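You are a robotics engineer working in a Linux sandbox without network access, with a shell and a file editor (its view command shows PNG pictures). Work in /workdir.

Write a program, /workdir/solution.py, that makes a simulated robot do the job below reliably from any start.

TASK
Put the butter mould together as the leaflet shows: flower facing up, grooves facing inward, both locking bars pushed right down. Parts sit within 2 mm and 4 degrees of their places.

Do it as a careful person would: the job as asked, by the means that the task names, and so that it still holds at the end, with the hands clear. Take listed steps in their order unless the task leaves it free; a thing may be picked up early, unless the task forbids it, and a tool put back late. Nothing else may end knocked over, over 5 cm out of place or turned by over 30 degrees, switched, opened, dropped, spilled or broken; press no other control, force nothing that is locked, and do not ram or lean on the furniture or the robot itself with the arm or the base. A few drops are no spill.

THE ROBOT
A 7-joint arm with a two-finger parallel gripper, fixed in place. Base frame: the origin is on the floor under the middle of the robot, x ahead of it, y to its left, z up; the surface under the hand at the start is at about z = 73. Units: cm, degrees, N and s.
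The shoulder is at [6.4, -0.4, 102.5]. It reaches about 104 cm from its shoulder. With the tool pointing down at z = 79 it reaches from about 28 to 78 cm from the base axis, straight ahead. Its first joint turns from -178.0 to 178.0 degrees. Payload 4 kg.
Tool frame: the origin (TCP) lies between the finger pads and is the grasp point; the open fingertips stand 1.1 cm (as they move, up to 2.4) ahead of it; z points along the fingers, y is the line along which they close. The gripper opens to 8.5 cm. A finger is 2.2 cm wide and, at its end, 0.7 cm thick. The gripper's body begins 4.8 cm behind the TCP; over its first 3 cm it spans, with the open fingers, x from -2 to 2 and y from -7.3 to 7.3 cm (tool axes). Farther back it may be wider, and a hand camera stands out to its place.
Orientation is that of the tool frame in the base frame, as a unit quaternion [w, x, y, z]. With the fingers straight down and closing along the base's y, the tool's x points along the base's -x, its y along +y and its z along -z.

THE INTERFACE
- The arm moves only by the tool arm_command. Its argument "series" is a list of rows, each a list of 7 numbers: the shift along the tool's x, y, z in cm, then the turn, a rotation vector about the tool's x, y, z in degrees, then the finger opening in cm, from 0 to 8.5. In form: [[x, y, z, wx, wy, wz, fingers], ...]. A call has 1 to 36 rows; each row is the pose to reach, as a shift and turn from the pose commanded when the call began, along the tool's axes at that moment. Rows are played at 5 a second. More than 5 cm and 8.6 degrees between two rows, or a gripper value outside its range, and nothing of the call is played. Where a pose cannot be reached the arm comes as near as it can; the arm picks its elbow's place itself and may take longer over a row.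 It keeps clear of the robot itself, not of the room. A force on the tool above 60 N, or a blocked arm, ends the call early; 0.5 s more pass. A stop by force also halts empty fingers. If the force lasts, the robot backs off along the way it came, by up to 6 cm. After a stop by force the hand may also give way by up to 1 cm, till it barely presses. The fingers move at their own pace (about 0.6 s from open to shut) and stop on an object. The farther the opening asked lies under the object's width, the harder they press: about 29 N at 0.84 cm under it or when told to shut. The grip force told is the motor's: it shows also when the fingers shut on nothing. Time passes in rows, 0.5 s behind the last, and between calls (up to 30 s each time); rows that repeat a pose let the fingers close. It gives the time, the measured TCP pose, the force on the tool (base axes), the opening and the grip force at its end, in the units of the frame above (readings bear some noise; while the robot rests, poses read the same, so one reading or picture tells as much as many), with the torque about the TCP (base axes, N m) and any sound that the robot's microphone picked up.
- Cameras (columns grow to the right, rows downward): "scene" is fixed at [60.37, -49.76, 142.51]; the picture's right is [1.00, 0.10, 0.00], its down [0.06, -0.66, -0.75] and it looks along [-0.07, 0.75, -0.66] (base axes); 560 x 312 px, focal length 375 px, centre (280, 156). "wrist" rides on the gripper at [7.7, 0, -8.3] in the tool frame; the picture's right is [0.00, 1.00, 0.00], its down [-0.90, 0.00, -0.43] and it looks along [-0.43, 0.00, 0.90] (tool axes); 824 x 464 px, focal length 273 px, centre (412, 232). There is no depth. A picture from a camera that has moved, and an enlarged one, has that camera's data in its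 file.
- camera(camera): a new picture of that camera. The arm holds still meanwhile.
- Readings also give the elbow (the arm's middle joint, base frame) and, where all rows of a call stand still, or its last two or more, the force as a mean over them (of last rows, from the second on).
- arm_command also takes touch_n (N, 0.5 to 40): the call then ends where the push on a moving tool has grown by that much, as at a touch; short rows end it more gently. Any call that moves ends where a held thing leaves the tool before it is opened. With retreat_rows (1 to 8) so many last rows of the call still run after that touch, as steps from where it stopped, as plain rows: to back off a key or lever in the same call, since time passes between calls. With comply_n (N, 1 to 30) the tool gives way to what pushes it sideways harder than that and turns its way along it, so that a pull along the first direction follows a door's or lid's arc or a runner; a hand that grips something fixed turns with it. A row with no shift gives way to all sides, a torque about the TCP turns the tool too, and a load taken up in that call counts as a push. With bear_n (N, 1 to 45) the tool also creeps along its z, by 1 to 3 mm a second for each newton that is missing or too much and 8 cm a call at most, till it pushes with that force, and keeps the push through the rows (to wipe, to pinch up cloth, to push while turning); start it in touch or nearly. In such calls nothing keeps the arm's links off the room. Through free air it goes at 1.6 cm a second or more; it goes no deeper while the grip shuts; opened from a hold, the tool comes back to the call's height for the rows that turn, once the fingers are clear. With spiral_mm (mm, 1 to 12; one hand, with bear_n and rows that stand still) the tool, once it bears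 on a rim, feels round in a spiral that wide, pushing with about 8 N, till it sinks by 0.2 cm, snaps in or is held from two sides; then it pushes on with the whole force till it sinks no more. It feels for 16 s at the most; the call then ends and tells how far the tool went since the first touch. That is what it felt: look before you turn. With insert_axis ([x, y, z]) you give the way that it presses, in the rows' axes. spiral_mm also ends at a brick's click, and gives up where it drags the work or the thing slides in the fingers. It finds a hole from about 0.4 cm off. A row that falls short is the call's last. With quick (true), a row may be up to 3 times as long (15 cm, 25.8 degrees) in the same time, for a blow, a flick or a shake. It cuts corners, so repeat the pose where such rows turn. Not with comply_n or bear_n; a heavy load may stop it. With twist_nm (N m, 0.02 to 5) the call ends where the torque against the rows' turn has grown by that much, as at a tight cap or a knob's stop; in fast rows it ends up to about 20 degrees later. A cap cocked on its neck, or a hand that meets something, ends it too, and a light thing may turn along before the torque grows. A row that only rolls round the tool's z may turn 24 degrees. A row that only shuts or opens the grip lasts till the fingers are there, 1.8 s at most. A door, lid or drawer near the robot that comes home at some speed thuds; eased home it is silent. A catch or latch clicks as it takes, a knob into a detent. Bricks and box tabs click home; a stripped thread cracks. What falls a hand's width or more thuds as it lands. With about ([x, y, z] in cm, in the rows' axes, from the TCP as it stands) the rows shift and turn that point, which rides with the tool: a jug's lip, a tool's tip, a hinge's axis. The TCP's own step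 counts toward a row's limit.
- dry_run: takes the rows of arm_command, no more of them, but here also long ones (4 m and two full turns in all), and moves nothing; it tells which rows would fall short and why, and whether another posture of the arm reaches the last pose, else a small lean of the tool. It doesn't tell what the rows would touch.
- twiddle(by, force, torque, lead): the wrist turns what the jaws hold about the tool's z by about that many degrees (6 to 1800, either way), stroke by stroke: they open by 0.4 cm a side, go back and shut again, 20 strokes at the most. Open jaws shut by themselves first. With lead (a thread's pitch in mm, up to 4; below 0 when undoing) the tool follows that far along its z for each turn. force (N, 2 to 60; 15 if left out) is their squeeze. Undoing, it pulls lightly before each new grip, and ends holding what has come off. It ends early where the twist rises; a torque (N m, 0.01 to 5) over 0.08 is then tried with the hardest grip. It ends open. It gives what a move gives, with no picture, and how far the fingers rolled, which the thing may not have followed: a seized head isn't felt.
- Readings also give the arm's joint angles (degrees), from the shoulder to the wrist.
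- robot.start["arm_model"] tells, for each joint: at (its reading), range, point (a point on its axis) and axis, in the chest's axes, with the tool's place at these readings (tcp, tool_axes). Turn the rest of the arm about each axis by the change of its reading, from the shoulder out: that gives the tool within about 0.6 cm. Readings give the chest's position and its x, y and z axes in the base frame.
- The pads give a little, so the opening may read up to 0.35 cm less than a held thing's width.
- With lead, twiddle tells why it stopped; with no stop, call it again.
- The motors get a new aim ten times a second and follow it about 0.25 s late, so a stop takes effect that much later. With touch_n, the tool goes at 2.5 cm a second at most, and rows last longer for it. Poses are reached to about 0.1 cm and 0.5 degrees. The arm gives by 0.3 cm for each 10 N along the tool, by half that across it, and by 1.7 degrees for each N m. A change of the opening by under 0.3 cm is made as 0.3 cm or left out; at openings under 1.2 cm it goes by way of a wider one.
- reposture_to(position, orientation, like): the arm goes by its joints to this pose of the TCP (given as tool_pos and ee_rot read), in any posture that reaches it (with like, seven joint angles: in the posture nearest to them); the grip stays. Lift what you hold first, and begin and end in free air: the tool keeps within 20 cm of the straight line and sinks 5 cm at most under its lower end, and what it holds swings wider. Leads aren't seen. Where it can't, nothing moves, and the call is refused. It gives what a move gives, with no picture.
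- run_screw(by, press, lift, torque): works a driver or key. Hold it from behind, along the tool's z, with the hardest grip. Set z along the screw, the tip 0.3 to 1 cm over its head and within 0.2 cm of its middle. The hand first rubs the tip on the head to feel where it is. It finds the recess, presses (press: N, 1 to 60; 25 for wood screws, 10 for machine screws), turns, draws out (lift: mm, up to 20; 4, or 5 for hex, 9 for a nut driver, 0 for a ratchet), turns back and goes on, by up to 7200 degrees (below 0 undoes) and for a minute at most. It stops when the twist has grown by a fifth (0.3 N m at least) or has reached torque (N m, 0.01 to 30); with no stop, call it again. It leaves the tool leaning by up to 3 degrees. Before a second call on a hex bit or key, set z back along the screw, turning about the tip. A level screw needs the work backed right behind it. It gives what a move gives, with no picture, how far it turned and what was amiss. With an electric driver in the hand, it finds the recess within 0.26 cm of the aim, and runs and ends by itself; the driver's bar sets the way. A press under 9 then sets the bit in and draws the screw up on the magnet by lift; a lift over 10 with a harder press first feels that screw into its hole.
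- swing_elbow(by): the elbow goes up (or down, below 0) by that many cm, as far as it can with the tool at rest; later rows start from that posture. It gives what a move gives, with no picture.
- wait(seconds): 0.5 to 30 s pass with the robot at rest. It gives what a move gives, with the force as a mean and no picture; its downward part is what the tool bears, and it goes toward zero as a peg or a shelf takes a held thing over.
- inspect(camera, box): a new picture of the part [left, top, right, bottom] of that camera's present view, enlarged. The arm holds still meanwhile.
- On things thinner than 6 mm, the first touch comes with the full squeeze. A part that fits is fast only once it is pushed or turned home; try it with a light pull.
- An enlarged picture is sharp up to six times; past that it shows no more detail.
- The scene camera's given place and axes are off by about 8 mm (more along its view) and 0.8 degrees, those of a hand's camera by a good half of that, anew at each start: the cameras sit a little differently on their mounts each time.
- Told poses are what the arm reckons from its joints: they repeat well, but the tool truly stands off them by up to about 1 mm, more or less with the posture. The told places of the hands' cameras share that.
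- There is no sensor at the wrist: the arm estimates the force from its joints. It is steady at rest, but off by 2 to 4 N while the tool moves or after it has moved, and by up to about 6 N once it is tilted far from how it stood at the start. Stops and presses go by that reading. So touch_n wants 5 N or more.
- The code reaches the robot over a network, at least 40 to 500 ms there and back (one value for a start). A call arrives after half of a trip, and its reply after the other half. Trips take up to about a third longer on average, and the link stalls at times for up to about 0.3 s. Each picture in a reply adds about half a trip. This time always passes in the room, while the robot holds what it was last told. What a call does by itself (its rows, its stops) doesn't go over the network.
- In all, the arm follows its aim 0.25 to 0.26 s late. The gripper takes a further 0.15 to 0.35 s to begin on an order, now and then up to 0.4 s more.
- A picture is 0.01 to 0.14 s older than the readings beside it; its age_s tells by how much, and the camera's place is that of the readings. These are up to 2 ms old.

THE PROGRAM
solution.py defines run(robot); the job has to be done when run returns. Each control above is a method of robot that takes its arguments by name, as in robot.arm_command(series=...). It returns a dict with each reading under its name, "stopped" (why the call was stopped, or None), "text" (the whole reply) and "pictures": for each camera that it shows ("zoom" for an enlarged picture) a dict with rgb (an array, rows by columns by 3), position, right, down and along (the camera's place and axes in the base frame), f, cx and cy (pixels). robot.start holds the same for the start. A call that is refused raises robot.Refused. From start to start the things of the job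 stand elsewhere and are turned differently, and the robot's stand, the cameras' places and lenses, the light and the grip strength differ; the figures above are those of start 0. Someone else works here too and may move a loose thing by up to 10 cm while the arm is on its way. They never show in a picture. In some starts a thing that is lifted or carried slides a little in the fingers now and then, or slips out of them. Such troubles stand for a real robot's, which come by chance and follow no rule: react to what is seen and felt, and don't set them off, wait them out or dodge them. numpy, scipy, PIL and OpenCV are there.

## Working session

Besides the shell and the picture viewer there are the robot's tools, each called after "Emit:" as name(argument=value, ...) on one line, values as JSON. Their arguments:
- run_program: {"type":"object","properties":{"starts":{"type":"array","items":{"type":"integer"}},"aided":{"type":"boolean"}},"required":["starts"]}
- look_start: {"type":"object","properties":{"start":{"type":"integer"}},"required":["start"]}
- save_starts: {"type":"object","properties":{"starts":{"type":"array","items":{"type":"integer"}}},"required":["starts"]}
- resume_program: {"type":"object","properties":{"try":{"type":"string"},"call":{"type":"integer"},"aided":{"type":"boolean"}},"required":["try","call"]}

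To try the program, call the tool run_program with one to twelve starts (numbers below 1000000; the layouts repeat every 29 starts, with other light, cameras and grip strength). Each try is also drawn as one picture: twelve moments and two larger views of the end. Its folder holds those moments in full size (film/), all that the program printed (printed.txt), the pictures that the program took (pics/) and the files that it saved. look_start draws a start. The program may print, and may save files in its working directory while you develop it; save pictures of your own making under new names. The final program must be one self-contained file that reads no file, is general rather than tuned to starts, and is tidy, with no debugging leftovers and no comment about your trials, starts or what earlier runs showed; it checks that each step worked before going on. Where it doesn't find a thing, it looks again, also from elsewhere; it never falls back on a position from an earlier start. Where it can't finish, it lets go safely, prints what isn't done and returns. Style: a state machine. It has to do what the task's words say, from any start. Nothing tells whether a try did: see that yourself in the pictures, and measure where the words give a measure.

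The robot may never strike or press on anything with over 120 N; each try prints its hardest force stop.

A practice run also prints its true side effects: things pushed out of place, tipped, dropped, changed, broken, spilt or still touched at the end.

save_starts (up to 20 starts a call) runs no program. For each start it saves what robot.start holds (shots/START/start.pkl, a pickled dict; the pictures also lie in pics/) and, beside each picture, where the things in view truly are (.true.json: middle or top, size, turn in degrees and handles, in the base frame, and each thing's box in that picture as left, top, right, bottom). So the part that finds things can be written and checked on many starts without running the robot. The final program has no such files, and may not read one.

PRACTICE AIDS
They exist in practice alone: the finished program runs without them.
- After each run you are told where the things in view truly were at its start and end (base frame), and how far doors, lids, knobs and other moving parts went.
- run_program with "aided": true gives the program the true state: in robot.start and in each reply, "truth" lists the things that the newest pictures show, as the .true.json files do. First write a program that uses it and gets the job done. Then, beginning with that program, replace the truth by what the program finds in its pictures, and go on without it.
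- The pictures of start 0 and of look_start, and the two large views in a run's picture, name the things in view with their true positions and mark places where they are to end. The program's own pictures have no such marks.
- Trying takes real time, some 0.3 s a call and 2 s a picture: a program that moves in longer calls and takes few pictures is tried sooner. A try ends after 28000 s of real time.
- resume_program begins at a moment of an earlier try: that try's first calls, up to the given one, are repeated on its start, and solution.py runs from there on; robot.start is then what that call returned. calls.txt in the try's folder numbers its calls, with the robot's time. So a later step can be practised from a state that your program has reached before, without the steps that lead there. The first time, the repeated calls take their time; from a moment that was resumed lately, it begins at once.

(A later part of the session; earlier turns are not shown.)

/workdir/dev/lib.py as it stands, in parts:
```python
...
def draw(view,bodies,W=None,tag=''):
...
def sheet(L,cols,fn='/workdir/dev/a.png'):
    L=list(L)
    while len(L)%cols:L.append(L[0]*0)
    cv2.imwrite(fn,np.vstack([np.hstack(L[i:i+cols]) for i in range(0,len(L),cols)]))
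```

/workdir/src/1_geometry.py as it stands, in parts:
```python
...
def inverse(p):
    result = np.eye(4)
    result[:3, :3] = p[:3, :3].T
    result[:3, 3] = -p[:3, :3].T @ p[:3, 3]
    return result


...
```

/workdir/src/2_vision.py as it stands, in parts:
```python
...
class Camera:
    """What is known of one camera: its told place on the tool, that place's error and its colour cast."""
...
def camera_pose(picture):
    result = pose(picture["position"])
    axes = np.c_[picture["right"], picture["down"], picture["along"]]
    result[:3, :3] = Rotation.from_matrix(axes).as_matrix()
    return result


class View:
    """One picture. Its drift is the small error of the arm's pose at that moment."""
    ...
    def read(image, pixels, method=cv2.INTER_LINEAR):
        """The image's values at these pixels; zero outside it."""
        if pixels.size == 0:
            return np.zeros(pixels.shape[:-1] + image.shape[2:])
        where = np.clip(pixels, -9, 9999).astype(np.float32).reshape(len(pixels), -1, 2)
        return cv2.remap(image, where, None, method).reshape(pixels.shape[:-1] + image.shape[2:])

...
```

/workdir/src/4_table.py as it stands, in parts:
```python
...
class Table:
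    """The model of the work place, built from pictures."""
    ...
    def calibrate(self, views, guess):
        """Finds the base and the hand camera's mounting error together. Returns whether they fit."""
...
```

```bash
cd /workdir; cat src/2_vision.py
```

```text
# ----------------------------------------------------------------------------
# Vision: the shapes' edges are fitted to the pictures
# ----------------------------------------------------------------------------


class Camera:
    """What is known of one camera: its told place on the tool, that place's error and its colour cast."""

    def __init__(self, mount=None):
        self.mount = mount
        self.error = np.eye(4)
        self.cast = np.array([-0.09, -0.01])


def camera_pose(picture):
    result = pose(picture["position"])
    axes = np.c_[picture["right"], picture["down"], picture["along"]]
    result[:3, :3] = Rotation.from_matrix(axes).as_matrix()
    return result


class View:
    """One picture. Its drift is the small error of the arm's pose at that moment."""

    def __init__(self, picture, camera, gap=None):
        self.camera, self.told, self.drift = camera, camera_pose(picture), np.eye(4)
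        self.f, self.middle = picture["f"], np.array([picture["cx"], picture["cy"]]) - 0.5
        self.image = cv2.GaussianBlur(np.log(picture["rgb"].astype(np.float32) + 20), (0, 0), 0.8)
        self.size = np.array(self.image.shape[1::-1])
        self.clear = np.ones(self.image.shape[:2], np.float32)
        self.gap, self.table_level = gap, None
        if gap is not None:
            self.mask_fingers()

    @property
    def pose(self):
        return self.told @ self.camera.error @ self.drift

    @property
    def tool(self):
        return self.pose @ inverse(self.camera.mount @ self.camera.error)

    def mask_fingers(self):
        mask = np.zeros(self.image.shape[:2], np.uint8)
        for b in list(finger_boxes(self.gap)) + [HAND_BOXES[0]]:
            pixels, depth = self.project(apply(self.tool, box_skin(b + [[-0.12], [0.12]], 2.0)))
            if (depth > 0.5).sum() > 2:
                cv2.fillConvexPoly(mask, cv2.convexHull(pixels[depth > 0.5].astype(np.int32)), 1)
        self.clear = 1 - cv2.dilate(mask, np.ones((5, 5), np.uint8)).astype(np.float32)

    def project(self, points):
        local = apply(inverse(self.pose), points)
        return local[..., :2] / np.maximum(local[..., 2:], 0.1) * self.f + self.middle, local[..., 2]

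    @staticmethod
    def read(image, pixels, method=cv2.INTER_LINEAR):
        """The image's values at these pixels; zero outside it."""
        if pixels.size == 0:
            return np.zeros(pixels.shape[:-1] + image.shape[2:])
        where = np.clip(pixels, -9, 9999).astype(np.float32).reshape(len(pixels), -1, 2)
        return cv2.remap(image, where, None, method).reshape(pixels.shape[:-1] + image.shape[2:])

    def in_frame(self, pixels, depth):
        inside = ((pixels > 5) & (pixels < self.size - 6)).all(-1) & (depth > 2)
        return inside & (self.read(self.clear, pixels) > 0.99)

    def shows(self, points, bodies):
        """Which points are in the picture and behind neither a finger nor a body."""
        seen = self.in_frame(*self.project(points))
        eye = self.pose[:3, 3]
        for body in bodies:
            seen[seen] = ~body.hides(points[seen], eye)
        return seen

    def tone(self, colours, name):
        """How far these colours are those of light wood, dark wood, any wood or paper: 0 to 1."""
        red = colours[..., 0] - colours[..., 1] - self.camera.cast[0]
        yellow = colours[..., 1] - colours[..., 2] - self.camera.cast[1]
        wood = ramp(red + yellow, 0.18, 0.34)
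        if name == "paper":
            return 1 - wood
        if name == "wood" or self.table_level is None:
            return wood
        light = ramp(colours[..., 1] - self.table_level + 3 * (yellow - red), -0.45, -0.05)
        return wood * (light if name == "light" else 1 - light)


def edge_field(image, blur):
    """Edge strength (0 to 1) as a vector at twice the edge's angle, so that both polarities agree."""
    dx = cv2.Sobel(image, cv2.CV_32F, 1, 0, scale=1 / 8)
    dy = cv2.Sobel(image, cv2.CV_32F, 0, 1, scale=1 / 8)
    field = np.dstack([(dx * dx - dy * dy).sum(2), 2 * (dx * dy).sum(2)])
    field = cv2.GaussianBlur(field, (0, 0), 0.7)
    strength = norm(field)[..., None] + 1e-12
    return cv2.GaussianBlur(field / strength ** 0.5 / (strength ** 0.5 + 0.05), (0, 0), blur)


def doubled(normals):
    return np.stack([normals[..., 0] ** 2 - normals[..., 1] ** 2, 2 * normals[..., 0] * normals[..., 1]], -1)


def rounded_edges(body, eye):
    """Where the body's bevelled edges appear from the eye, in the body's frame."""
    shape = body.shape
    facing = np.einsum("nij,nj->ni", shape.normals, apply(inverse(body.pose), eye) - shape.points)
    share = np.where((facing > 0).all(1, keepdims=True), 1.0, abs(facing[:, ::-1]) + 1e-9)
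    share /= norm(share)[:, None]
    return shape.points + shape.bevel * np.einsum("ni,nij->nj", share - 1, shape.normals)


def screen_normals(view, points, tangents):
    """Pixels, depths, unit normals and pixels per cm of edge points."""
    pixels, depth = view.project(points)
    along = (view.project(points + 0.01 * tangents)[0] - pixels) / 0.01
    scale = norm(along) + 1e-9
    return pixels, depth, along[..., ::-1] * [1, -1] / scale[..., None], scale


def find_edges(view, pixels, normals, radius):
    """Offset (pixels) and strength of the likeliest edge along each normal, within about the radius."""
    offsets = np.arange(-1, 1.001, 1 / 32)[None] * np.maximum(2 * radius + 1.5, 8)[:, None]
    spacing = offsets[:, 1] - offsets[:, 0]
    line = pixels[:, None] + offsets[..., None] * normals[:, None]
    along = (normals[:, ::-1] * [1, -1])[:, None]
    profile = sum(view.read(view.image, line + k * along, cv2.INTER_CUBIC) for k in (-2, 0, 2)) / 3
    slope = norm(np.gradient(profile, axis=1)) / spacing[:, None]
    peaks = (slope >= np.roll(slope, 1, 1)) & (slope > np.roll(slope, -1, 1)) & (slope > 0.012)
    peaks &= (abs(offsets) < 2 * radius[:, None]) & (view.read(view.clear, line) > 0.99)
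    merit = peaks * slope ** 0.7 * np.exp(-0.5 * (offsets / radius[:, None]) ** 2)
    rows, best = np.arange(len(pixels)), 1 + merit[:, 1:-1].argmax(1)
    before, peak, after = (slope[rows, best + k] for k in (-1, 0, 1))
    fraction = np.clip(0.5 * (before - after) / (before - 2 * peak + after - 1e-9), -1, 1)
    return offsets[rows, best] + fraction * spacing, peak * (merit[rows, best] > 0)


def match_edges(view, bodies, others, radius):
    """For each body, its edge points that stand alone in the view, and where the picture has them."""
    eye, parts = view.pose[:3, 3], []
    for i, body in enumerate(bodies):
        shape = body.shape
        seen = view.shows(apply(body.pose, shape.points), list(bodies) + list(others))
        local = rounded_edges(body, eye)[seen]
        pixels, depth, normals, scale = screen_normals(
            view, apply(body.pose, local), shape.tangents[seen] @ body.pose[:3, :3].T)
        parts.append((np.full(len(local), i), shape.labels[seen] + 10000 * i, local,
                      pixels, depth, normals, scale * shape.step))
    owner, label, local, pixels, depth, normals, spacing = map(np.concatenate, zip(*parts))
    if len(pixels) < 8:
        return []
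    near = cKDTree(pixels).query(pixels, 7)[1]
    apart = pixels[near] - pixels[:, None]
    crowded = ((label[near] != label[:, None]) & (abs((normals[near] * normals[:, None]).sum(-1)) > 0.9)
               & (abs((apart * normals[:, None]).sum(-1)) < 2.2) & (norm(apart) < spacing[:, None] + 2))
    usable = ~crowded.any(1) & (spacing > 0.8)
    offset, strength = find_edges(view, pixels, normals, np.clip(radius * view.f / depth, 1.0, 24))
    matches = []
    for i, body in enumerate(bodies):
        own = usable & (owner == i)
        if own.any():
            matches.append((body, local[own], pixels[own] + offset[own, None] * normals[own],
                            normals[own], offset[own], strength[own], view.f / depth[own]))
    return matches


def fit(views, free, fixed=(), others=(), radii=(0.3, 0.2, 0.12, 0.08), drift=None, calibrate=False):
    """Adjusts poses until the model's edges lie on those in the views.

    free maps bodies to the expected size of their six pose errors. Fixed bodies are matched but stay
    where they are; others only hide things. With drift (six sizes again) each view's pose is adjusted
    too, and with calibrate the hand camera's mounting error.
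    """
    unknowns = [(body, "pose", body.pose, spread) for body, spread in free.items()]
    if drift is not None:
        unknowns += [(view, "drift", np.eye(4), drift) for view in views]
    if calibrate:
        unknowns.append((views[0].camera, "error", np.eye(4), [0.5] * 3 + [0.6] * 3))
    slots = {u[0]: slice(6 * i, 6 * i + 6) for i, u in enumerate(unknowns)}
    stiffness = 1 / np.concatenate([u[3] for u in unknowns]) ** 2
    for radius in radii:
        blocks = []
        for view in views:
            to_camera = inverse(view.pose)
            for body, local, _, normals, offset, strength, scale in match_edges(
                    view, list(free) + list(fixed), others, radius):
                placed = to_camera @ body.pose
                point = apply(placed, local)
                pull = np.c_[normals, -(normals * point[:, :2]).sum(1) / point[:, 2]] * scale[:, None]
                rows = np.zeros((len(local), len(stiffness)))
                if body in slots:
                    own = pull @ placed[:3, :3]
                    rows[:, slots[body]] = np.c_[own, np.radians(np.cross(local, own))]
                for thing in (view, view.camera):
                    if thing in slots:
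                        rows[:, slots[thing]] = -np.c_[pull, np.radians(np.cross(point, pull))]
                weight = strength / (strength + 0.04) / (0.6 + (0.03 * scale) ** 2)
                blocks.append((rows, offset, weight, np.maximum(0.4 * radius * scale, 0.5)))
        if not blocks:
            return
        rows, offset, weight, tolerance = map(np.concatenate, zip(*blocks))
        strayed = np.concatenate([between(prior, getattr(thing, name)) for thing, name, prior, _ in unknowns])
        step = np.zeros(len(stiffness))
        for slack in (3, 2, 1.4, 1, 1):
            robust = weight / (1 + ((rows @ step - offset) / (slack * tolerance)) ** 2)
            step = np.linalg.solve(rows.T @ (rows * robust[:, None]) + np.diag(stiffness),
                                   rows.T @ (robust * offset) - stiffness * strayed)
        for thing, name, _, _ in unknowns:
            setattr(thing, name, getattr(thing, name) @ pose(*step[slots[thing]].reshape(2, 3)))


def support(views, body, others=()):
    """How well the views bear the body out, 0 to 1: its edges must be there, and its colour."""
    edges, tones = [], []
    for view in views:
        for _, _, _, _, offset, strength, scale in match_edges(view, [body], others, 0.1):
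            edges.append(ramp(strength, 0.012, 0.04) * ramp(abs(offset) - 0.03 * scale, 1.2, 0.5))
        points = apply(body.pose, body.shape.face_points)
        seen = view.shows(points, [body] + list(others))
        colours = view.read(view.image, view.project(points[seen])[0])
        upward = body.shape.face_normals[seen] @ body.pose[2, :3] > 0.7
        side_tone = "paper" if body.shape.tone == "paper" else "wood"
        tones.append(np.where(upward, view.tone(colours, body.shape.tone), view.tone(colours, side_tone)))
    if sum(map(len, edges)) < 20 or sum(map(len, tones)) < 4:
        return 0.0
    return float(np.concatenate(edges).mean() * ramp(np.concatenate(tones).mean(), 0.3, 0.75))


def search_level(views, shape, stance, floor, centre, reach, count, others=()):
    """Likeliest poses of a shape that rests in this stance on a level floor, by the outline of its top."""
    cell, radius = 0.25, norm(shape.size) / 2
    upright = pose((0, 0, -apply(stance, corners(shape.bounds))[:, 2].min())) @ stance
    upright = pose(-apply(upright, shape.centre) * [1, 1, 0]) @ upright
    outline, faces = apply(upright, shape.points), apply(upright, shape.face_points)
    top = faces[:, 2].max()
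    on_top = outline[:, 2] > top - 0.01
    outline, faces = outline[on_top], faces[faces[:, 2] > top - 0.01]
    tangents = shape.tangents[on_top] @ upright[:3, :3].T

    half = int(radius / cell) + 2
    line = np.arange(-int(reach / cell) - half, int(reach / cell) + half + 1) * cell
    plane = np.dstack([*np.meshgrid(centre[0] + line, centre[1] + line), np.full([len(line)] * 2, floor + top)])
    total, count_seen = np.zeros(plane.shape, np.float32), np.zeros(plane.shape[:2], np.float32)
    for view in views:
        pixels, depth = view.project(plane)
        seen = view.in_frame(pixels, depth)
        for body in others:
            seen[seen] = ~body.hides(plane[seen], view.pose[:3, 3])
        seen = cv2.erode(seen.astype(np.float32), np.ones((3, 3)))
        shrink = view.f * cell / max(np.median(depth), 10)
        flat = view.read(cv2.GaussianBlur(view.image, (0, 0), max(0.3 * shrink, 0.1)), pixels)
        total += seen[..., None] * np.dstack([edge_field(flat, 0.7), view.tone(flat, shape.tone) - 0.5])
        count_seen += seen
    evidence = total / (count_seen[..., None] + 0.3)

    best = np.full([len(line) - 2 * half] * 2, -9.0, np.float32)
    best_yaw = np.zeros_like(best)
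    for yaw in np.arange(0, 180, min(5, 20 / radius)):
        turn = pose(turn=(0, 0, yaw))
        template = np.zeros((2 * half + 1, 2 * half + 1, 3), np.float32)
        x, y = np.rint(apply(turn, outline)[:, :2] / cell + half).astype(int).T
        np.add.at(template[..., :2], (y, x), -doubled(apply(turn, tangents)) / len(outline))
        x, y = np.rint(apply(turn, faces)[:, :2] / cell + half).astype(int).T
        np.add.at(template[..., 2], (y, x), 0.5 / len(faces))
        score = cv2.matchTemplate(evidence, template, cv2.TM_CCORR)
        best_yaw[score > best] = yaw
        best = np.maximum(best, score)
    peaks = np.argwhere(best == cv2.dilate(best, np.ones((7, 7))))
    peaks = peaks[np.argsort(-best[tuple(peaks.T)])[:count]]
    return [pose((*plane[y + half, x + half, :2], floor), (0, 0, best_yaw[y, x])) @ upright for y, x in peaks]


def search_poses(views, shape, poses, others=(), blur=0.15):
    """The one of these similar poses at which the shape's edges fit the views best."""
    poses, scores = np.array(poses), 0
    typical = Body(shape, poses[len(poses) // 2])
    for view in views:
        seen = view.shows(apply(typical.pose, shape.points), [typical] + list(others))
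        if not seen.any():
            continue
        depth = np.median(view.project(apply(typical.pose, shape.points[seen]))[1])
        field = edge_field(view.image, float(np.clip(blur * view.f / depth, 1, 8))) * view.clear[..., None]
        points = np.einsum("pij,nj->pni", poses[:, :3, :3], shape.points[seen]) + poses[:, None, :3, 3]
        tangents = np.einsum("pij,nj->pni", poses[:, :3, :3], shape.tangents[seen])
        pixels, _, normals, _ = screen_normals(view, points, tangents)
        scores = scores + (view.read(field, pixels) * doubled(normals)).sum((1, 2))
    return poses[np.argmax(scores)] if np.ndim(scores) else typical.pose
```

```bash
cd /workdir; cat src/3_arm.py src/4_table.py
```

```text
# ----------------------------------------------------------------------------
# The arm: reach, paths and pictures
# ----------------------------------------------------------------------------

DOWN = pose(turn=(180, 0, 0))
OPEN = 8.5
ROLL_LIMIT = 195


class Trouble(Exception):
    """A step could not be done as planned."""


class Dropped(Trouble):
    """The held part has left the fingers."""


def turn_onto(a, b):
    """The shortest rotation vector that takes direction a to direction b."""
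    axis = np.cross(a, b)
    return axis / (norm(axis) + 1e-12) * np.degrees(np.arctan2(norm(axis), np.dot(a, b)))


def tool_pose(position, azimuth, lean=(0, 0, 0)):
    """Fingers down with the camera toward the azimuth, then leant by a level rotation vector."""
    return pose(position, lean) @ pose(turn=(0, 0, azimuth)) @ DOWN


def lean_and_azimuth(tool):
    lean = turn_onto([0, 0, -1], tool[:3, 2])
    return lean, bearing((pose(turn=-lean) @ tool)[:3, 0])


class Arm:
    """Moves the tool, keeps the newest readings and takes pictures."""

    def __init__(self, robot):
        self.robot, self.opening, self.holding = robot, OPEN, False
        self._note(robot.start)
        self.aim = self.tool
        model = robot.start["arm_model"]
        joints = np.array(model["point"]) + robot.start["chest position"]
        self.shoulder = np.r_[joints[0, :2], joints[1, 2]]
        self.upper_arm, self.forearm = norm(joints[3] - joints[1]), norm(joints[5] - joints[3])
        self.hand_length = norm(np.array(model["tcp"]) - model["point"][5])
        self.frame = robot.start["pictures"]["wrist"]
        self.camera = Camera(inverse(self.tool) @ camera_pose(self.frame))
        self.mounts = []

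    def _note(self, reply):
        w, x, y, z = reply["ee_rot"]
        self.tool = pose(reply["tool_pos"], Rotation.from_quat([x, y, z, w]).as_rotvec(degrees=True))
        self.force, self.gap = np.array(reply["contact_force"]), reply["finger_gap"]
        self.last_joint, self.reply = reply["joint angles"][6], reply

    # Reach

    def wrist(self, tool):
        return tool[:3, 3] - self.hand_length * tool[:3, 2]

    def elbow(self, tool):
        """Where the elbow is when it is up."""
        line = self.wrist(tool) - self.shoulder
        length = norm(line)
        along = (length ** 2 + self.upper_arm ** 2 - self.forearm ** 2) / (2 * length)
        up = np.cross(np.cross(line, [0, 0, 1]), line)
        return self.shoulder + along * line / length + np.sqrt(max(self.upper_arm ** 2 - along ** 2, 0)) * up / norm(up)

    def spare_reach(self, tool):
        return self.upper_arm + self.forearm - 0.7 - norm(self.wrist(tool) - self.shoulder)

    def reaches(self, tool):
        wrist = self.wrist(tool)
        bend = norm(turn_onto(wrist - self.elbow(tool), tool[:3, 2]))
        return self.spare_reach(tool) >= 0 and norm((wrist - self.shoulder)[:2]) > 20 and bend < 114

    def drawn_in(self, tool):
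        """The pose, moved level toward the shoulder as far as needed to reach it."""
        inward = (self.shoulder - self.wrist(tool)) * [1, 1, 0]
        for distance in np.arange(0, 30, 0.5):
            moved = pose(distance * inward / norm(inward)) @ tool
            if self.spare_reach(moved) > 0.2 and self.reaches(moved):
                return moved
        return tool

    def outward(self, point):
        return bearing(point - self.shoulder)

    def roll(self, tool):
        """About the last joint's angle at this pose: 0 with the camera on the side away from the robot."""
        return wrap(lean_and_azimuth(tool)[1] - self.outward(self.wrist(tool)))

    @property
    def present_roll(self):
        return self.last_joint + wrap(self.roll(self.tool) - self.last_joint)

    # Paths

    def trace(self, waypoints, roll, stride=2.5):
        """Closely spaced poses through the waypoints, turning the way that the last joint allows."""
        poses = []
        for a, b in zip(waypoints, waypoints[1:]):
            (lean_a, azimuth_a), (lean_b, azimuth_b) = lean_and_azimuth(a), lean_and_azimuth(b)
            new_roll = roll + wrap(self.roll(b) - roll)
            if abs(new_roll) > max(ROLL_LIMIT, abs(roll) + 12):
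                new_roll -= 360 * np.sign(new_roll)
            turn = new_roll - roll + wrap(self.outward(self.wrist(b)) - self.outward(self.wrist(a)))
            turn += wrap(azimuth_b - azimuth_a - turn)
            shift, lean = b[:3, 3] - a[:3, 3], lean_b - lean_a
            count = int(np.ceil(max(norm(shift) / stride, (abs(turn) + norm(lean)) / 7.5, 0.1)))
            poses += [tool_pose(a[:3, 3] + t * shift, azimuth_a + t * turn, lean_a + t * lean)
                      for t in np.arange(1, count + 1) / count]
            roll = new_roll
        return poses, roll

    def play(self, poses, opening=None, settle=True, **options):
        """Runs through the poses. Returns why the arm stopped early, or None."""
        self.opening = self.opening if opening is None else float(np.clip(opening, 0, OPEN))
        poses = list(poses)
        while poses:
            rows = [between(self.aim, p) for p in poses[:36]]
            count = next((i for i, row in enumerate(rows) if norm(row[3:]) > 170), len(rows))
            series = [[*map(float, row), self.opening] for row in rows[:count]]
            self._note(self.robot.arm_command(series=series, **options))
            stopped, self.aim, poses = self.reply["stopped"], poses[count - 1], poses[count:]
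            miss = between(self.aim, self.tool)
            if stopped or norm(miss[:3]) > 2 or norm(miss[3:]) > 4:
                self.aim, stopped = self.tool, stopped or "fell short"
            elif settle:
                self.aim = self.aim @ pose(*(miss * (1.0 if norm(rows[count - 1][:3]) > 5 else 0.4)).reshape(2, 3))
            if self.holding and self.gap < self.opening + 0.3:
                self.holding = False
                raise Dropped("the part slipped out")
            if stopped:
                return stopped
        return None

    def move(self, *waypoints, stride=2.5, **options):
        return self.play(self.trace([self.aim, *waypoints], self.present_roll, stride)[0], **options)

    def set_fingers(self, opening):
        self.play([self.aim] * 5, opening, settle=False)

    # Pictures

    def vantage(self, target, eye, roll):
        """A pose within reach, with the camera near the eye, that has the target well clear of the fingers."""
        sight = np.array([-np.sin(np.radians(14)), 0, np.cos(np.radians(14))])
        eye = np.array(eye, float)
        for _ in range(30):
            azimuth = self.outward(eye) + roll
            lean = turn_onto(apply(tool_pose((0, 0, 0), azimuth), sight), target - eye)
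            tool = tool_pose(eye, azimuth, lean) @ pose(-self.camera.mount[:3, 3])
            if self.spare_reach(tool) > 1.5 and self.reaches(tool):
                break
            inward = (self.shoulder - eye) * [1, 1, 0]
            eye += inward / norm(inward)
        return tool

    def snap(self, points=None):
        """A picture of the hand camera; with points, enlarged so that they fill it."""
        height, width = self.frame["rgb"].shape[:2]
        window = [0, 0, width, height]
        if points is not None:
            local = apply(inverse(self.tool @ self.camera.mount @ self.camera.error), points)
            pixels = local[:, :2] / np.maximum(local[:, 2:], 1) * self.frame["f"] + [self.frame["cx"], self.frame["cy"]]
            low = np.clip(pixels.min(0) - 10, 0, [width - 140, height - 80])
            high = np.clip(pixels.max(0) + 10, low + [140, 80], [width, height])
            window = [int(v) for v in (*low, *high)]
        self.picture = self.robot.inspect(camera="wrist", box=window)["pictures"]["zoom"]
        view = View(self.picture, self.camera, self.gap)
        self.mounts.append(between(self.camera.mount, inverse(self.tool) @ view.told))
        return view


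# ----------------------------------------------------------------------------
# What stands on the table
# ----------------------------------------------------------------------------

TABLE_HEIGHT = 73.0
UPRIGHT = np.eye(4)
DRIFT = [0.04] * 3 + [0.05] * 3
NAMES = {FLOWER: "flower block", LONG: "long board", SHORT: "end board", BAR: "locking bar"}
RESTS = {LONG: LONG_REST, SHORT: SHORT_REST}


def turned(*steps):
    """A stance, from quarter turns about the room's axes."""
    result = np.eye(4)
    for step in steps:
        result = pose(turn=step) @ result
    return result


# How each shape can stand: its turn and the height of its floor over the table. The usual way is first.
STANCES = {
    FLOWER: [(UPRIGHT, 0)],
    LONG: [(UPRIGHT, REST_FLOOR)],
    SHORT: [(UPRIGHT, REST_FLOOR)],
    BAR: [(UPRIGHT, 0)],
    LONG_REST: [(UPRIGHT, 0)],
    SHORT_REST: [(UPRIGHT, 0)],
}


def resting_spread(body, height=0.1, tilt=0.5):
    """Expected pose errors, in the body's axes, of a thing that rests on something level."""
    axes = abs(body.pose[:3, :3].T)
    return np.r_[axes @ [1, 1, height], axes @ [tilt, tilt, 5]]


def overlap(a, b):
    return min(a.distance(apply(b.pose, b.shape.skin)).min(), b.distance(apply(a.pose, a.shape.skin)).min()) < -0.35


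class Table:
    """The model of the work place, built from pictures."""

    def __init__(self):
        self.height, self.base, self.leaflet = TABLE_HEIGHT, None, None
        self.rests, self.loose, self.placed = [], [], []

    @property
    def bodies(self):
        return [b for b in (self.base, self.leaflet) if b] + self.rests + self.loose + self.placed

    def without(self, *left_out):
        return [b for b in self.bodies if b not in left_out]

    def spot_base(self, view, centre, reach):
        """The base as this view alone shows it, or None."""
        best, best_support = None, 0.85
        for where in search_level([view], BASE, UPRIGHT, self.height, centre, reach, 2):
            body = Body(BASE, where, "base")
            fit([view], {body: [1, 1, 1, 1, 1, 3]}, radii=(0.4, 0.3, 0.2, 0.1))
            value = support([view], body)
            if value > best_support:
                best, best_support = body, value
        return best

    def calibrate(self, views, guess):
        """Finds the base and the hand camera's mounting error together. Returns whether they fit."""
        base, used = Body(BASE, guess, "base"), []
        for view in views:
            seen = self.spot_base(view, guess[:3, 3], 4)
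            if seen:
                if seen.pose[:3, 0] @ guess[:3, 0] < 0:
                    seen.pose = seen.pose @ pose(turn=(0, 0, 180))
                view.drift = view.drift @ inverse(view.pose) @ guess @ inverse(seen.pose) @ view.pose
                used.append(view)
        if len(used) < 4:
            return False
        fit(used, {base: [3, 3, 1, 0.1, 0.1, 4]}, radii=(0.2, 0.15, 0.12, 0.1, 0.08),
            drift=[0.015] * 3 + [0.02] * 3, calibrate=True)
        self.base, self.height = base, base.pose[2, 3]
        return max(norm(view.drift[:3, 3]) for view in used) < 0.25 and support(used, base) > 0.8

    def meter(self, view):
        """Takes the bare table's brightness and colour in this view as the reference for tones."""
        line = np.arange(-36, 36, 0.7)
        points = apply(self.base.pose, np.array(list(itertools.product(line, line[20:-20], [0]))))
        colours = view.read(view.image, view.project(points[view.shows(points, self.bodies)])[0])
        colours = colours[view.tone(colours, "wood") < 0.05]
        if len(colours) > 30:
            view.table_level = np.median(colours[:, 1])
        if len(colours) > 1000:
            view.camera.cast = np.median(-np.diff(colours), axis=0)

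    def find_leaflet(self, views):
        """The leaflet stands along one side of the base and leans away from it."""
        lean, options = pose(turn=(-LEAFLET_LEAN, 0, 0)), []
        for side in (0, 180):
            frame = self.base.pose @ pose(turn=(0, 0, side))
            steps = itertools.product(np.arange(-18, 19, 1.5), np.arange(5, 17), np.arange(-15, 16, 3))
            where = search_poses(views, LEAFLET, [frame @ pose((x, y, 0), (0, 0, yaw)) @ lean for x, y, yaw in steps],
                                 [self.base], blur=0.7)
            steps = itertools.product(np.arange(-1.5, 1.6, 0.5), np.arange(-1.5, 1.6, 0.5), range(-3, 4))
            where = search_poses(views, LEAFLET, [where @ inverse(lean) @ pose((x, y, 0), (0, 0, yaw)) @ lean
                                                  for x, y, yaw in steps], [self.base], blur=0.3)
            body = Body(LEAFLET, where, "leaflet")
            fit(views, {body: [1, 1, 0.3, 1, 0.5, 2]}, others=[self.base], radii=(0.5, 0.3, 0.2))
            options.append((support(views, body, [self.base]), side, body))
        value, _, self.leaflet = max(options)
        return value > 0.4

    def find(self, shape, views, centre, reach, count, stances, needed=0.6):
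        """Up to so many things of this shape that are not in the model yet, best first."""
        known, options = self.bodies, []
        for stance, floor in stances:
            for where in search_level(views, shape, stance, self.height + floor, centre, reach, count + 3,
                                      [self.leaflet]):
                middle = apply(where, shape.centre)
                half_turn = pose(middle, (0, 0, 180)) @ pose(-middle)
                for variant in [where] if shape is not LONG and stance is UPRIGHT else [where, half_turn @ where]:
                    body = Body(shape, variant, NAMES.get(shape, "rest"))
                    solid = [b for b in known if RESTS.get(b.shape) is not shape and RESTS.get(shape) is not b.shape]
                    if not any(overlap(body, b) for b in solid):
                        fit(views, {body: resting_spread(body)}, others=known, radii=(0.25, 0.15, 0.1))
                        options.append((support(views, body, known), len(options), body))
        found = []
        for value, _, body in sorted(options, reverse=True):
            if value > needed and len(found) < count and not any(overlap(body, b) for b in found):
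                found.append(body)
                body.support = value
        self.options = options
        return found
```

```bash
cd /workdir; for f in dev/lib.py dev/hooks.py dev/collect.py dev/t_find.py dev/t_show.py dev/mont.py; do echo "### $f"; cat $f; done
```

```text
### dev/lib.py
import glob,pickle,json,time,sys
exec(''.join(open(f).read() for f in sorted(glob.glob('/workdir/src/*.py'))))
np.set_printoptions(suppress=True,precision=2,linewidth=200)
def draw(view,bodies,W=None,tag=''):
    a=np.clip(np.exp(view.image)-20,0,255).astype(np.uint8)[...,::-1].copy()
    cs,_=cv2.findContours((view.clear<.5).astype(np.uint8),cv2.RETR_LIST,cv2.CHAIN_APPROX_NONE);cv2.drawContours(a,cs,-1,(255,0,0),1)
    for b in bodies:
        s=view.shows(apply(b.pose,b.shape.points),bodies)
        for q in view.project(apply(b.pose,rounded_edges(b,view.pose[:3,3])[s]))[0]: cv2.circle(a,tuple((q*16).astype(int).tolist()),14,(0,255,0),-1,cv2.LINE_AA,4)
    if W:a=cv2.resize(a,(W,int(W*464/824)),interpolation=cv2.INTER_AREA)
    cv2.putText(a,tag,(3,14),0,.5,(0,255,255),1)
    return a
def sheet(L,cols,fn='/workdir/dev/a.png'):
    L=list(L)
    while len(L)%cols:L.append(L[0]*0)
    cv2.imwrite(fn,np.vstack([np.hstack(L[i:i+cols]) for i in range(0,len(L),cols)]))
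### dev/hooks.py


import pickle
LOG = []
_snap = Arm.snap
def snap(self, points=None):
    v = _snap(self, points)
    LOG.append(dict(pic=self.picture, gap=self.gap, tool=self.tool, truth=self.reply.get('truth'), zoom=points is not None))
    return v
Arm.snap = snap
### dev/collect.py
def run(robot):
    np.set_printoptions(suppress=True,precision=2,linewidth=200)
    arm=Arm(robot)
    v=View(robot.start['pictures']['scene'],Camera())
    o,a=v.pose[:3,3],v.pose[:3,2];c=o+a*(73-o[2])/a[2]
    base=search_level([v],BASE,np.eye(4),73,c,45,1)[0]
    if base[:3,1]@(base[:3,3]-arm.shoulder)<0: base=base@pose(turn=(0,0,180))
    plan=[(110,(-8,4),(0,0),'z'),(15,(-16,2),(-12,-3),'w'),(0,(0,-16),(0,-3),'wz'),(0,(0,8),(0,0),'wz'),(-15,(18,0),(14,-3),'w'),(-110,(8,4),(0,0),'z')]
    if arm.present_roll<0: plan=plan[::-1]
    arm.move(arm.drawn_in(raised(arm.tool,max(0,106-arm.tool[2,3]))))
    out=[]
    for roll,eye,tg,kind in plan:
        T=arm.vantage(apply(base,(*tg,2)),apply(base,(*eye,42)),roll)
        s=arm.move(T,stride=4)
        t0=arm.tool;arm.play([arm.aim]*2);out.append(('settle',between(t0,arm.tool).round(2).tolist()))
        out.append((s,between(T,arm.tool).round(1).tolist(),round(arm.present_roll),arm.reply['joint angles'],round(arm.reply['elbow'][2]-arm.elbow(arm.tool)[2],1)))
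        if 'w' in kind: arm.snap()
        if 'z' in kind: arm.snap(apply(base,corners(BASE.bounds*[1.15,1.3,1])))
    pickle.dump(dict(log=LOG,base=base,start=robot.start,out=out,mounts=arm.mounts),open('log.pkl','wb'))
### dev/t_find.py
from lib import *
out=[]
for r in sys.argv[1:]:
    d=pickle.load(open(r+'/log.pkl','rb'));t=time.time()
    cam=Camera(inverse(d['log'][0]['tool'])@camera_pose(d['log'][0]['pic']))
    V=[View(l['pic'],cam,l['gap']) for l in d['log']];W=[v for v,l in zip(V,d['log']) if not l['zoom']]
    T=Table();ok=T.calibrate(V,d['base'])
    print(r,ok,as_vector(T.base.pose),'H',as_vector(cam.error),'drift',np.abs([as_vector(v.drift) for v in V]).max(0),round(time.time()-t,1))
    for v in V:v.mask_fingers()
    ok=T.find_leaflet(W);print('  leaflet',ok,round(support(W,T.leaflet,[T.base]),2),between(T.base.pose,T.leaflet.pose)[:3],np.degrees(np.arccos(T.leaflet.pose[2,2])).round(1),round(time.time()-t,1))
    for v in V:T.meter(v)
    for sh,n in ((LONG,2),(SHORT,2),(LONG_REST,1),(SHORT_REST,1),(FLOWER,1),(BAR,2)):
        f=T.find(sh,W,T.base.centre,42,n,STANCES[sh][:1],.3);(T.loose if sh in NAMES else T.rests).extend(f)
        print('  ',NAMES.get(sh,'rest'),[(round(b.support,2),*b.centre.round(1).tolist(),round(bearing(b.pose[:3,0]))) for b in f],[round(o[0],2) for o in sorted(T.options,reverse=True) if o[2] not in f][:4],round(time.time()-t,1))
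    out.append(draw(W[1],T.bodies,tag=r))
sheet(out,2)
### dev/t_show.py
from lib import *
d=pickle.load(open(sys.argv[1]+'/log.pkl','rb'))
for o in d['out']:print(o)
print(np.array(d['mounts']).round(3))
cam=Camera(inverse(d['log'][0]['tool'])@camera_pose(d['log'][0]['pic']))
sheet([draw(View(l['pic'],cam,l['gap']),[Body(BASE,d['base'])],480) for l in d['log']],4)
### dev/mont.py
import sys,cv2,numpy as np
out=sys.argv[1];cols=int(sys.argv[2]);W=int(sys.argv[3]);fs=sys.argv[4:]
L=[]
for f in fs:
    a=cv2.imread(f);h=int(W*464/824);a=cv2.resize(a,(W,h),interpolation=cv2.INTER_CUBIC if W>a.shape[1] else cv2.INTER_AREA);cv2.putText(a,f.split('/')[-1],(3,14),0,.45,(0,255,255),1);L.append(a)
while len(L)%cols:L.append(L[0]*0)
cv2.imwrite(out,np.vstack([np.hstack(L[i:i+cols]) for i in range(0,len(L),cols)]))
```

View /workdir/start0/pics/000_scene.png

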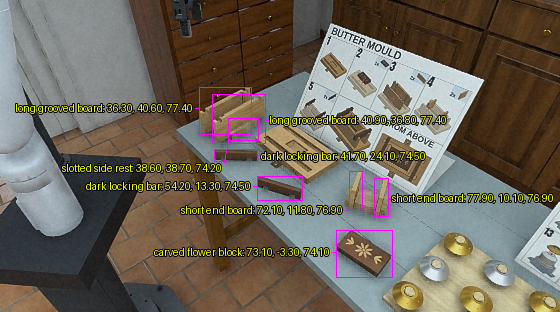

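```bash
cd /workdir; python -c "
import pickle,json,glob
print(open(glob.glob('shots/0/pics/*scene*.true.json')[0]).read()[:3000])
" ; ls shots/0 shots/0/pics; cd dev; python t_find.py ../runs/009_start20 ../runs/010_start0 ../runs/010_start3 ../runs/010_start27
```

```text
{"time_s": 0.0, "things": [{"name": "carved flower block", "centre": [73.1, -3.3, 74.1], "size": [9.8, 5.5, 2.2], "yaw": 144.0, "tilt": 0, "foot_top_z": [73.0, 75.2], "box": [336, 230, 392, 277]}, {"name": "long grooved board", "centre": [36.3, 40.6, 77.4], "size": [18.0, 1.4, 7.2], "yaw": -129.0, "tilt": 0, "foot_top_z": [73.8, 81.0], "box": [199, 87, 251, 134]}, {"name": "short end board", "centre": [72.1, 11.8, 76.9], "size": [1.0, 6.5, 6.2], "yaw": -17.0, "tilt": 0, "foot_top_z": [73.8, 80.0], "box": [349, 171, 362, 209]}, {"name": "dark locking bar", "centre": [41.7, 24.1, 74.5], "size": [1.2, 11.2, 3.0], "yaw": 92.0, "tilt": 0, "foot_top_z": [73.0, 76.0], "box": [214, 149, 257, 161]}, {"name": "long grooved board", "centre": [40.9, 36.8, 77.4], "size": [18.0, 1.4, 7.2], "yaw": 51.0, "tilt": 0, "foot_top_z": [73.8, 81.0], "box": [212, 94, 265, 143]}, {"name": "short end board", "centre": [77.9, 10.1, 76.9], "size": [1.0, 6.5, 6.2], "yaw": -17.0, "tilt": 0, "foot_top_z": [73.8, 80.0], "box": [374, 178, 388, 216]}, {"name": "dark locking bar", "centre": [54.2, 13.3, 74.5], "size": [1.2, 11.2, 3.0], "yaw": 72.0, "tilt": 0, "foot_top_z": [73.0, 76.0], "box": [257, 176, 302, 200]}, {"name": "slotted side rest", "centre": [38.6, 38.7, 74.2], "size": [9.6, 10.0, 2.4], "yaw": -39.0, "tilt": 0, "foot_top_z": [73.0, 75.4], "box": [228, 118, 258, 140]}]}
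shots/0:
pics
start.pkl

shots/0/pics:
000_scene.json
000_scene.png
000_scene.true.json
000_wrist.json
000_wrist.png
000_wrist.true.json
../runs/009_start20 True [ 69.54  -9.04  72.97   0.04  -0.03 -90.11] H [ 0.36 -0.   -0.12  0.31  0.09  0.25] drift [0.02 0.01 0.01 0.01 0.03 0.01] 2.6
  leaflet True 0.49 [-8.19  7.26 -0.05] 30.2 3.7
   long board [(0.94, 70.6, -24.5, 77.4, -166), (0.94, 72.0, -30.3, 77.4, 14)] [0.91, 0.79, 0.76, 0.76] 5.3
   end board [(0.97, 70.0, 13.2, 76.9, 176), (0.92, 70.3, 19.1, 76.8, 176)] [] 6.1
   rest [(0.99, 71.3, -27.4, 74.3, 14)] [] 7.5
   rest [] [] 8.4
   flower block [(0.85, 53.1, 18.5, 74.1, 97)] [0.69, 0.65, 0.64] 9.3
   locking bar [] [] 10.3
../runs/010_start0 True [ 57.43  27.91  72.89   0.04   0.06 -44.94] H [ 0.02 -0.24  0.35  0.44 -0.   -0.42] drift [0.02 0.01 0.01 0.01 0.03 0.01] 2.5
  leaflet True 0.64 [10.55  9.01  0.48] 30.0 3.6
   long board [(0.94, 40.7, 36.7, 77.4, 51), (0.93, 36.1, 40.5, 77.4, -129)] [0.89, 0.74, 0.72, 0.71] 5.1
   end board [(0.96, 72.0, 11.8, 76.8, 73), (0.89, 77.7, 10.1, 76.7, 73)] [] 5.8
   rest [(0.99, 38.4, 38.6, 74.2, 51)] [0.47] 7.3
   rest [(0.99, 74.8, 11.0, 74.1, 74)] [] 8.2
   flower block [(0.99, 73.0, -3.4, 73.9, 144)] [0.62, 0.61, 0.54] 9.2
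   locking bar [(0.99, 54.0, 13.2, 74.4, 162), (0.97, 41.4, 24.1, 74.5, 2)] [0.65, 0.03] 10.3
../runs/010_start3 True [ 50.46  35.1   73.06   0.07   0.08 -44.82] H [-0.2  -0.11 -0.5  -0.03  0.33  0.03] drift [0.01 0.01 0.01 0.01 0.01 0.01] 2.5
  leaflet True 0.89 [ 1.75 10.02  0.47] 29.7 3.6
   long board [(0.93, 28.0, 50.2, 77.5, -127), (0.91, 32.8, 46.6, 77.5, 53)] [0.87, 0.72, 0.7, 0.68] 5.2
   end board [(0.98, 72.2, 14.3, 76.9, 39), (0.92, 68.3, 18.9, 76.9, 39)] [] 5.9
   rest [(0.97, 30.5, 48.4, 74.3, 54)] [0.44] 7.4
   rest [] [] 8.4
   flower block [(0.85, 62.9, 6.8, 74.1, 162)] [0.57, 0.54, 0.52] 9.4
   locking bar [(0.99, 36.6, 40.1, 74.5, 26), (0.68, 50.9, 19.6, 74.5, 153)] [] 10.5
../runs/010_start27 True [ 64.72  27.97  73.02   0.01  -0.06 -44.94] H [-0.02 -0.22  0.36  0.21  0.    0.01] drift [0.01 0.   0.01 0.01 0.01 0.  ] 2.6
  leaflet True 0.83 [-2.3  12.1   0.46] 29.8 3.7
   long board [(0.93, 45.1, 38.1, 77.4, 49), (0.9, 40.5, 42.1, 77.4, -131)] [0.87, 0.78, 0.72, 0.66] 5.0
   end board [(0.98, 82.8, 15.7, 77.0, 72), (0.92, 77.1, 17.6, 77.0, 72)] [] 5.8
   rest [(0.92, 42.9, 40.1, 74.2, 49)] [0.52] 7.2
   rest [(0.97, 79.9, 16.6, 74.3, 72)] [0.67] 8.2
   flower block [(0.98, 75.6, 6.5, 74.1, 154)] [0.72, 0.67, 0.65] 9.2
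   locking bar [(0.93, 63.3, 14.1, 74.5, 174), (0.83, 57.0, 10.1, 74.5, 125)] [] 10.2
```

View /workdir/dev/a.png

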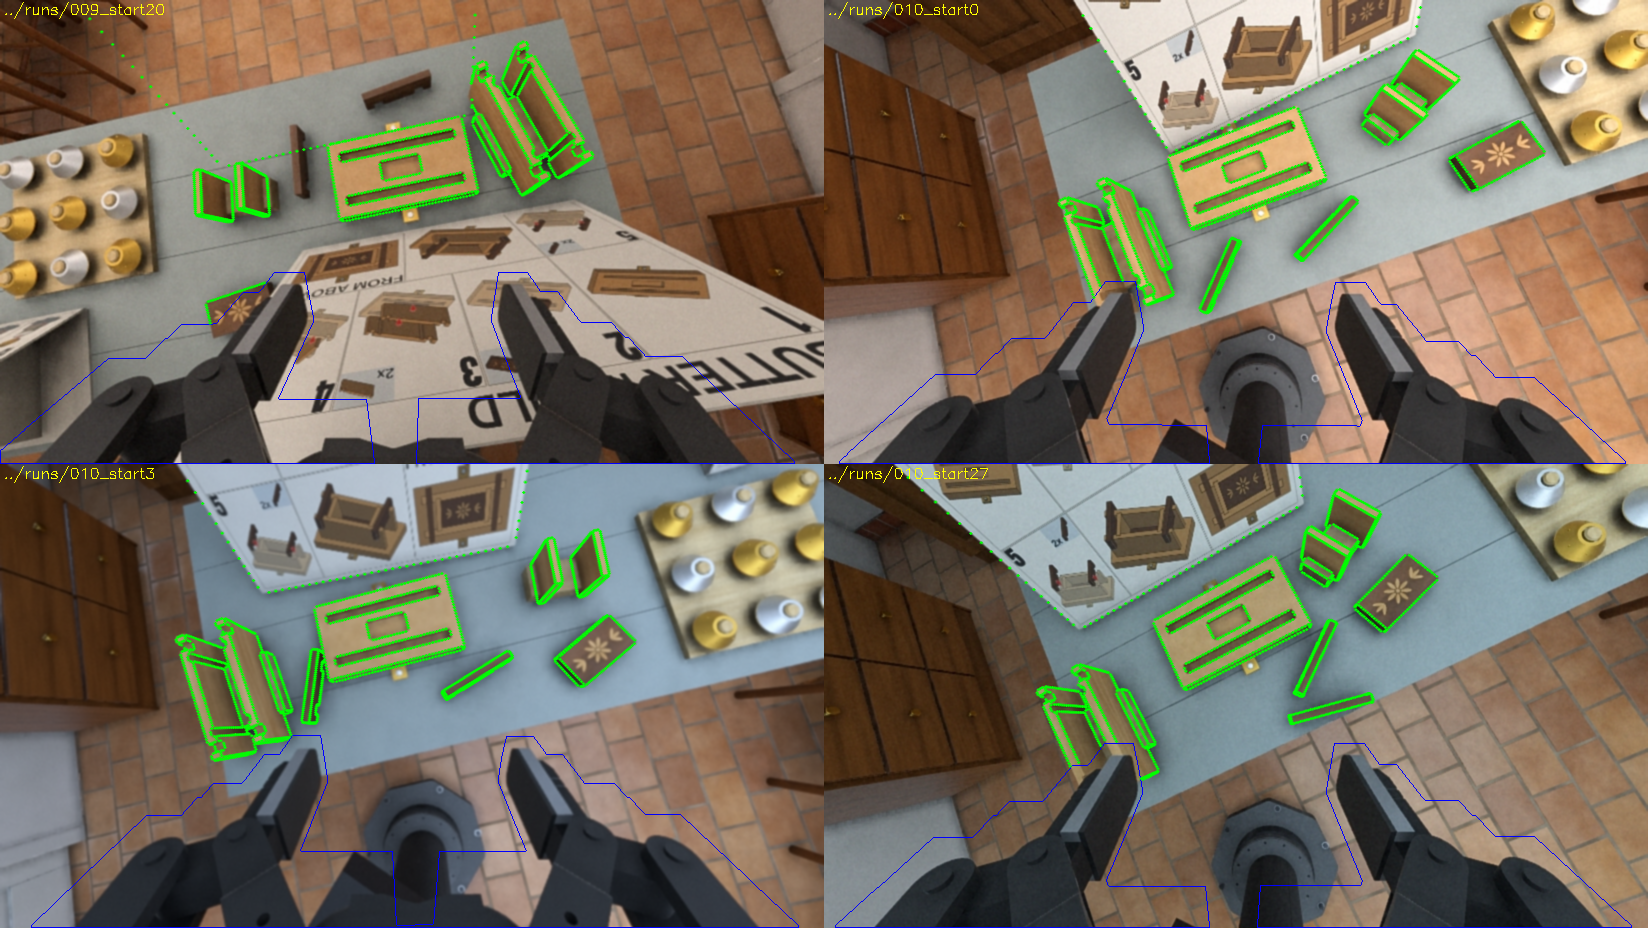

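```bash
cd /workdir/dev; cat > t_leaf.py <<'E'
from lib import *
r=sys.argv[1]
d=pickle.load(open(r+'/log.pkl','rb'));t=time.time()
cam=Camera(inverse(d['log'][0]['tool'])@camera_pose(d['log'][0]['pic']))
V=[View(l['pic'],cam,l['gap']) for l in d['log']];W=[v for v,l in zip(V,d['log']) if not l['zoom']]
T=Table();ok=T.calibrate(V,d['base'])
print(np.array(d['mounts']).round(3)); print(d['start']['ee_rot'],d['start']['tool_pos'],d['start']['pictures']['wrist']['position'],d['start']['pictures']['wrist']['right'])
S=View(d['start']['pictures']['scene'],Camera())
o=[draw(v,[T.base]) for v in W]+[cv2.resize(draw(S,[T.base]),(824,464))]
sheet(o,2)
E
python t_leaf.py ../runs/009_start20
```

```text
[[ 0.06 -0.01  0.16 -0.04  0.05 -0.12]
 [ 0.08 -0.01 -0.01  0.03 -0.06 -0.15]
 [ 0.07 -0.08  0.02 -0.06 -0.15 -0.03]
 [ 0.07 -0.08  0.03 -0.07 -0.14 -0.04]
 [ 0.03 -0.06  0.07 -0.13 -0.04 -0.  ]
 [ 0.04 -0.06  0.07 -0.14 -0.04 -0.  ]
 [ 0.07 -0.03 -0.04  0.03 -0.02  0.04]
 [-0.05 -0.01 -0.01 -0.05  0.07 -0.08]]
[0.0, 0.0, 1.0, 0.0] [42.82, 16.88, 102.48] [ 35.13  16.84 110.8 ] [-0.  1.  0.]
```

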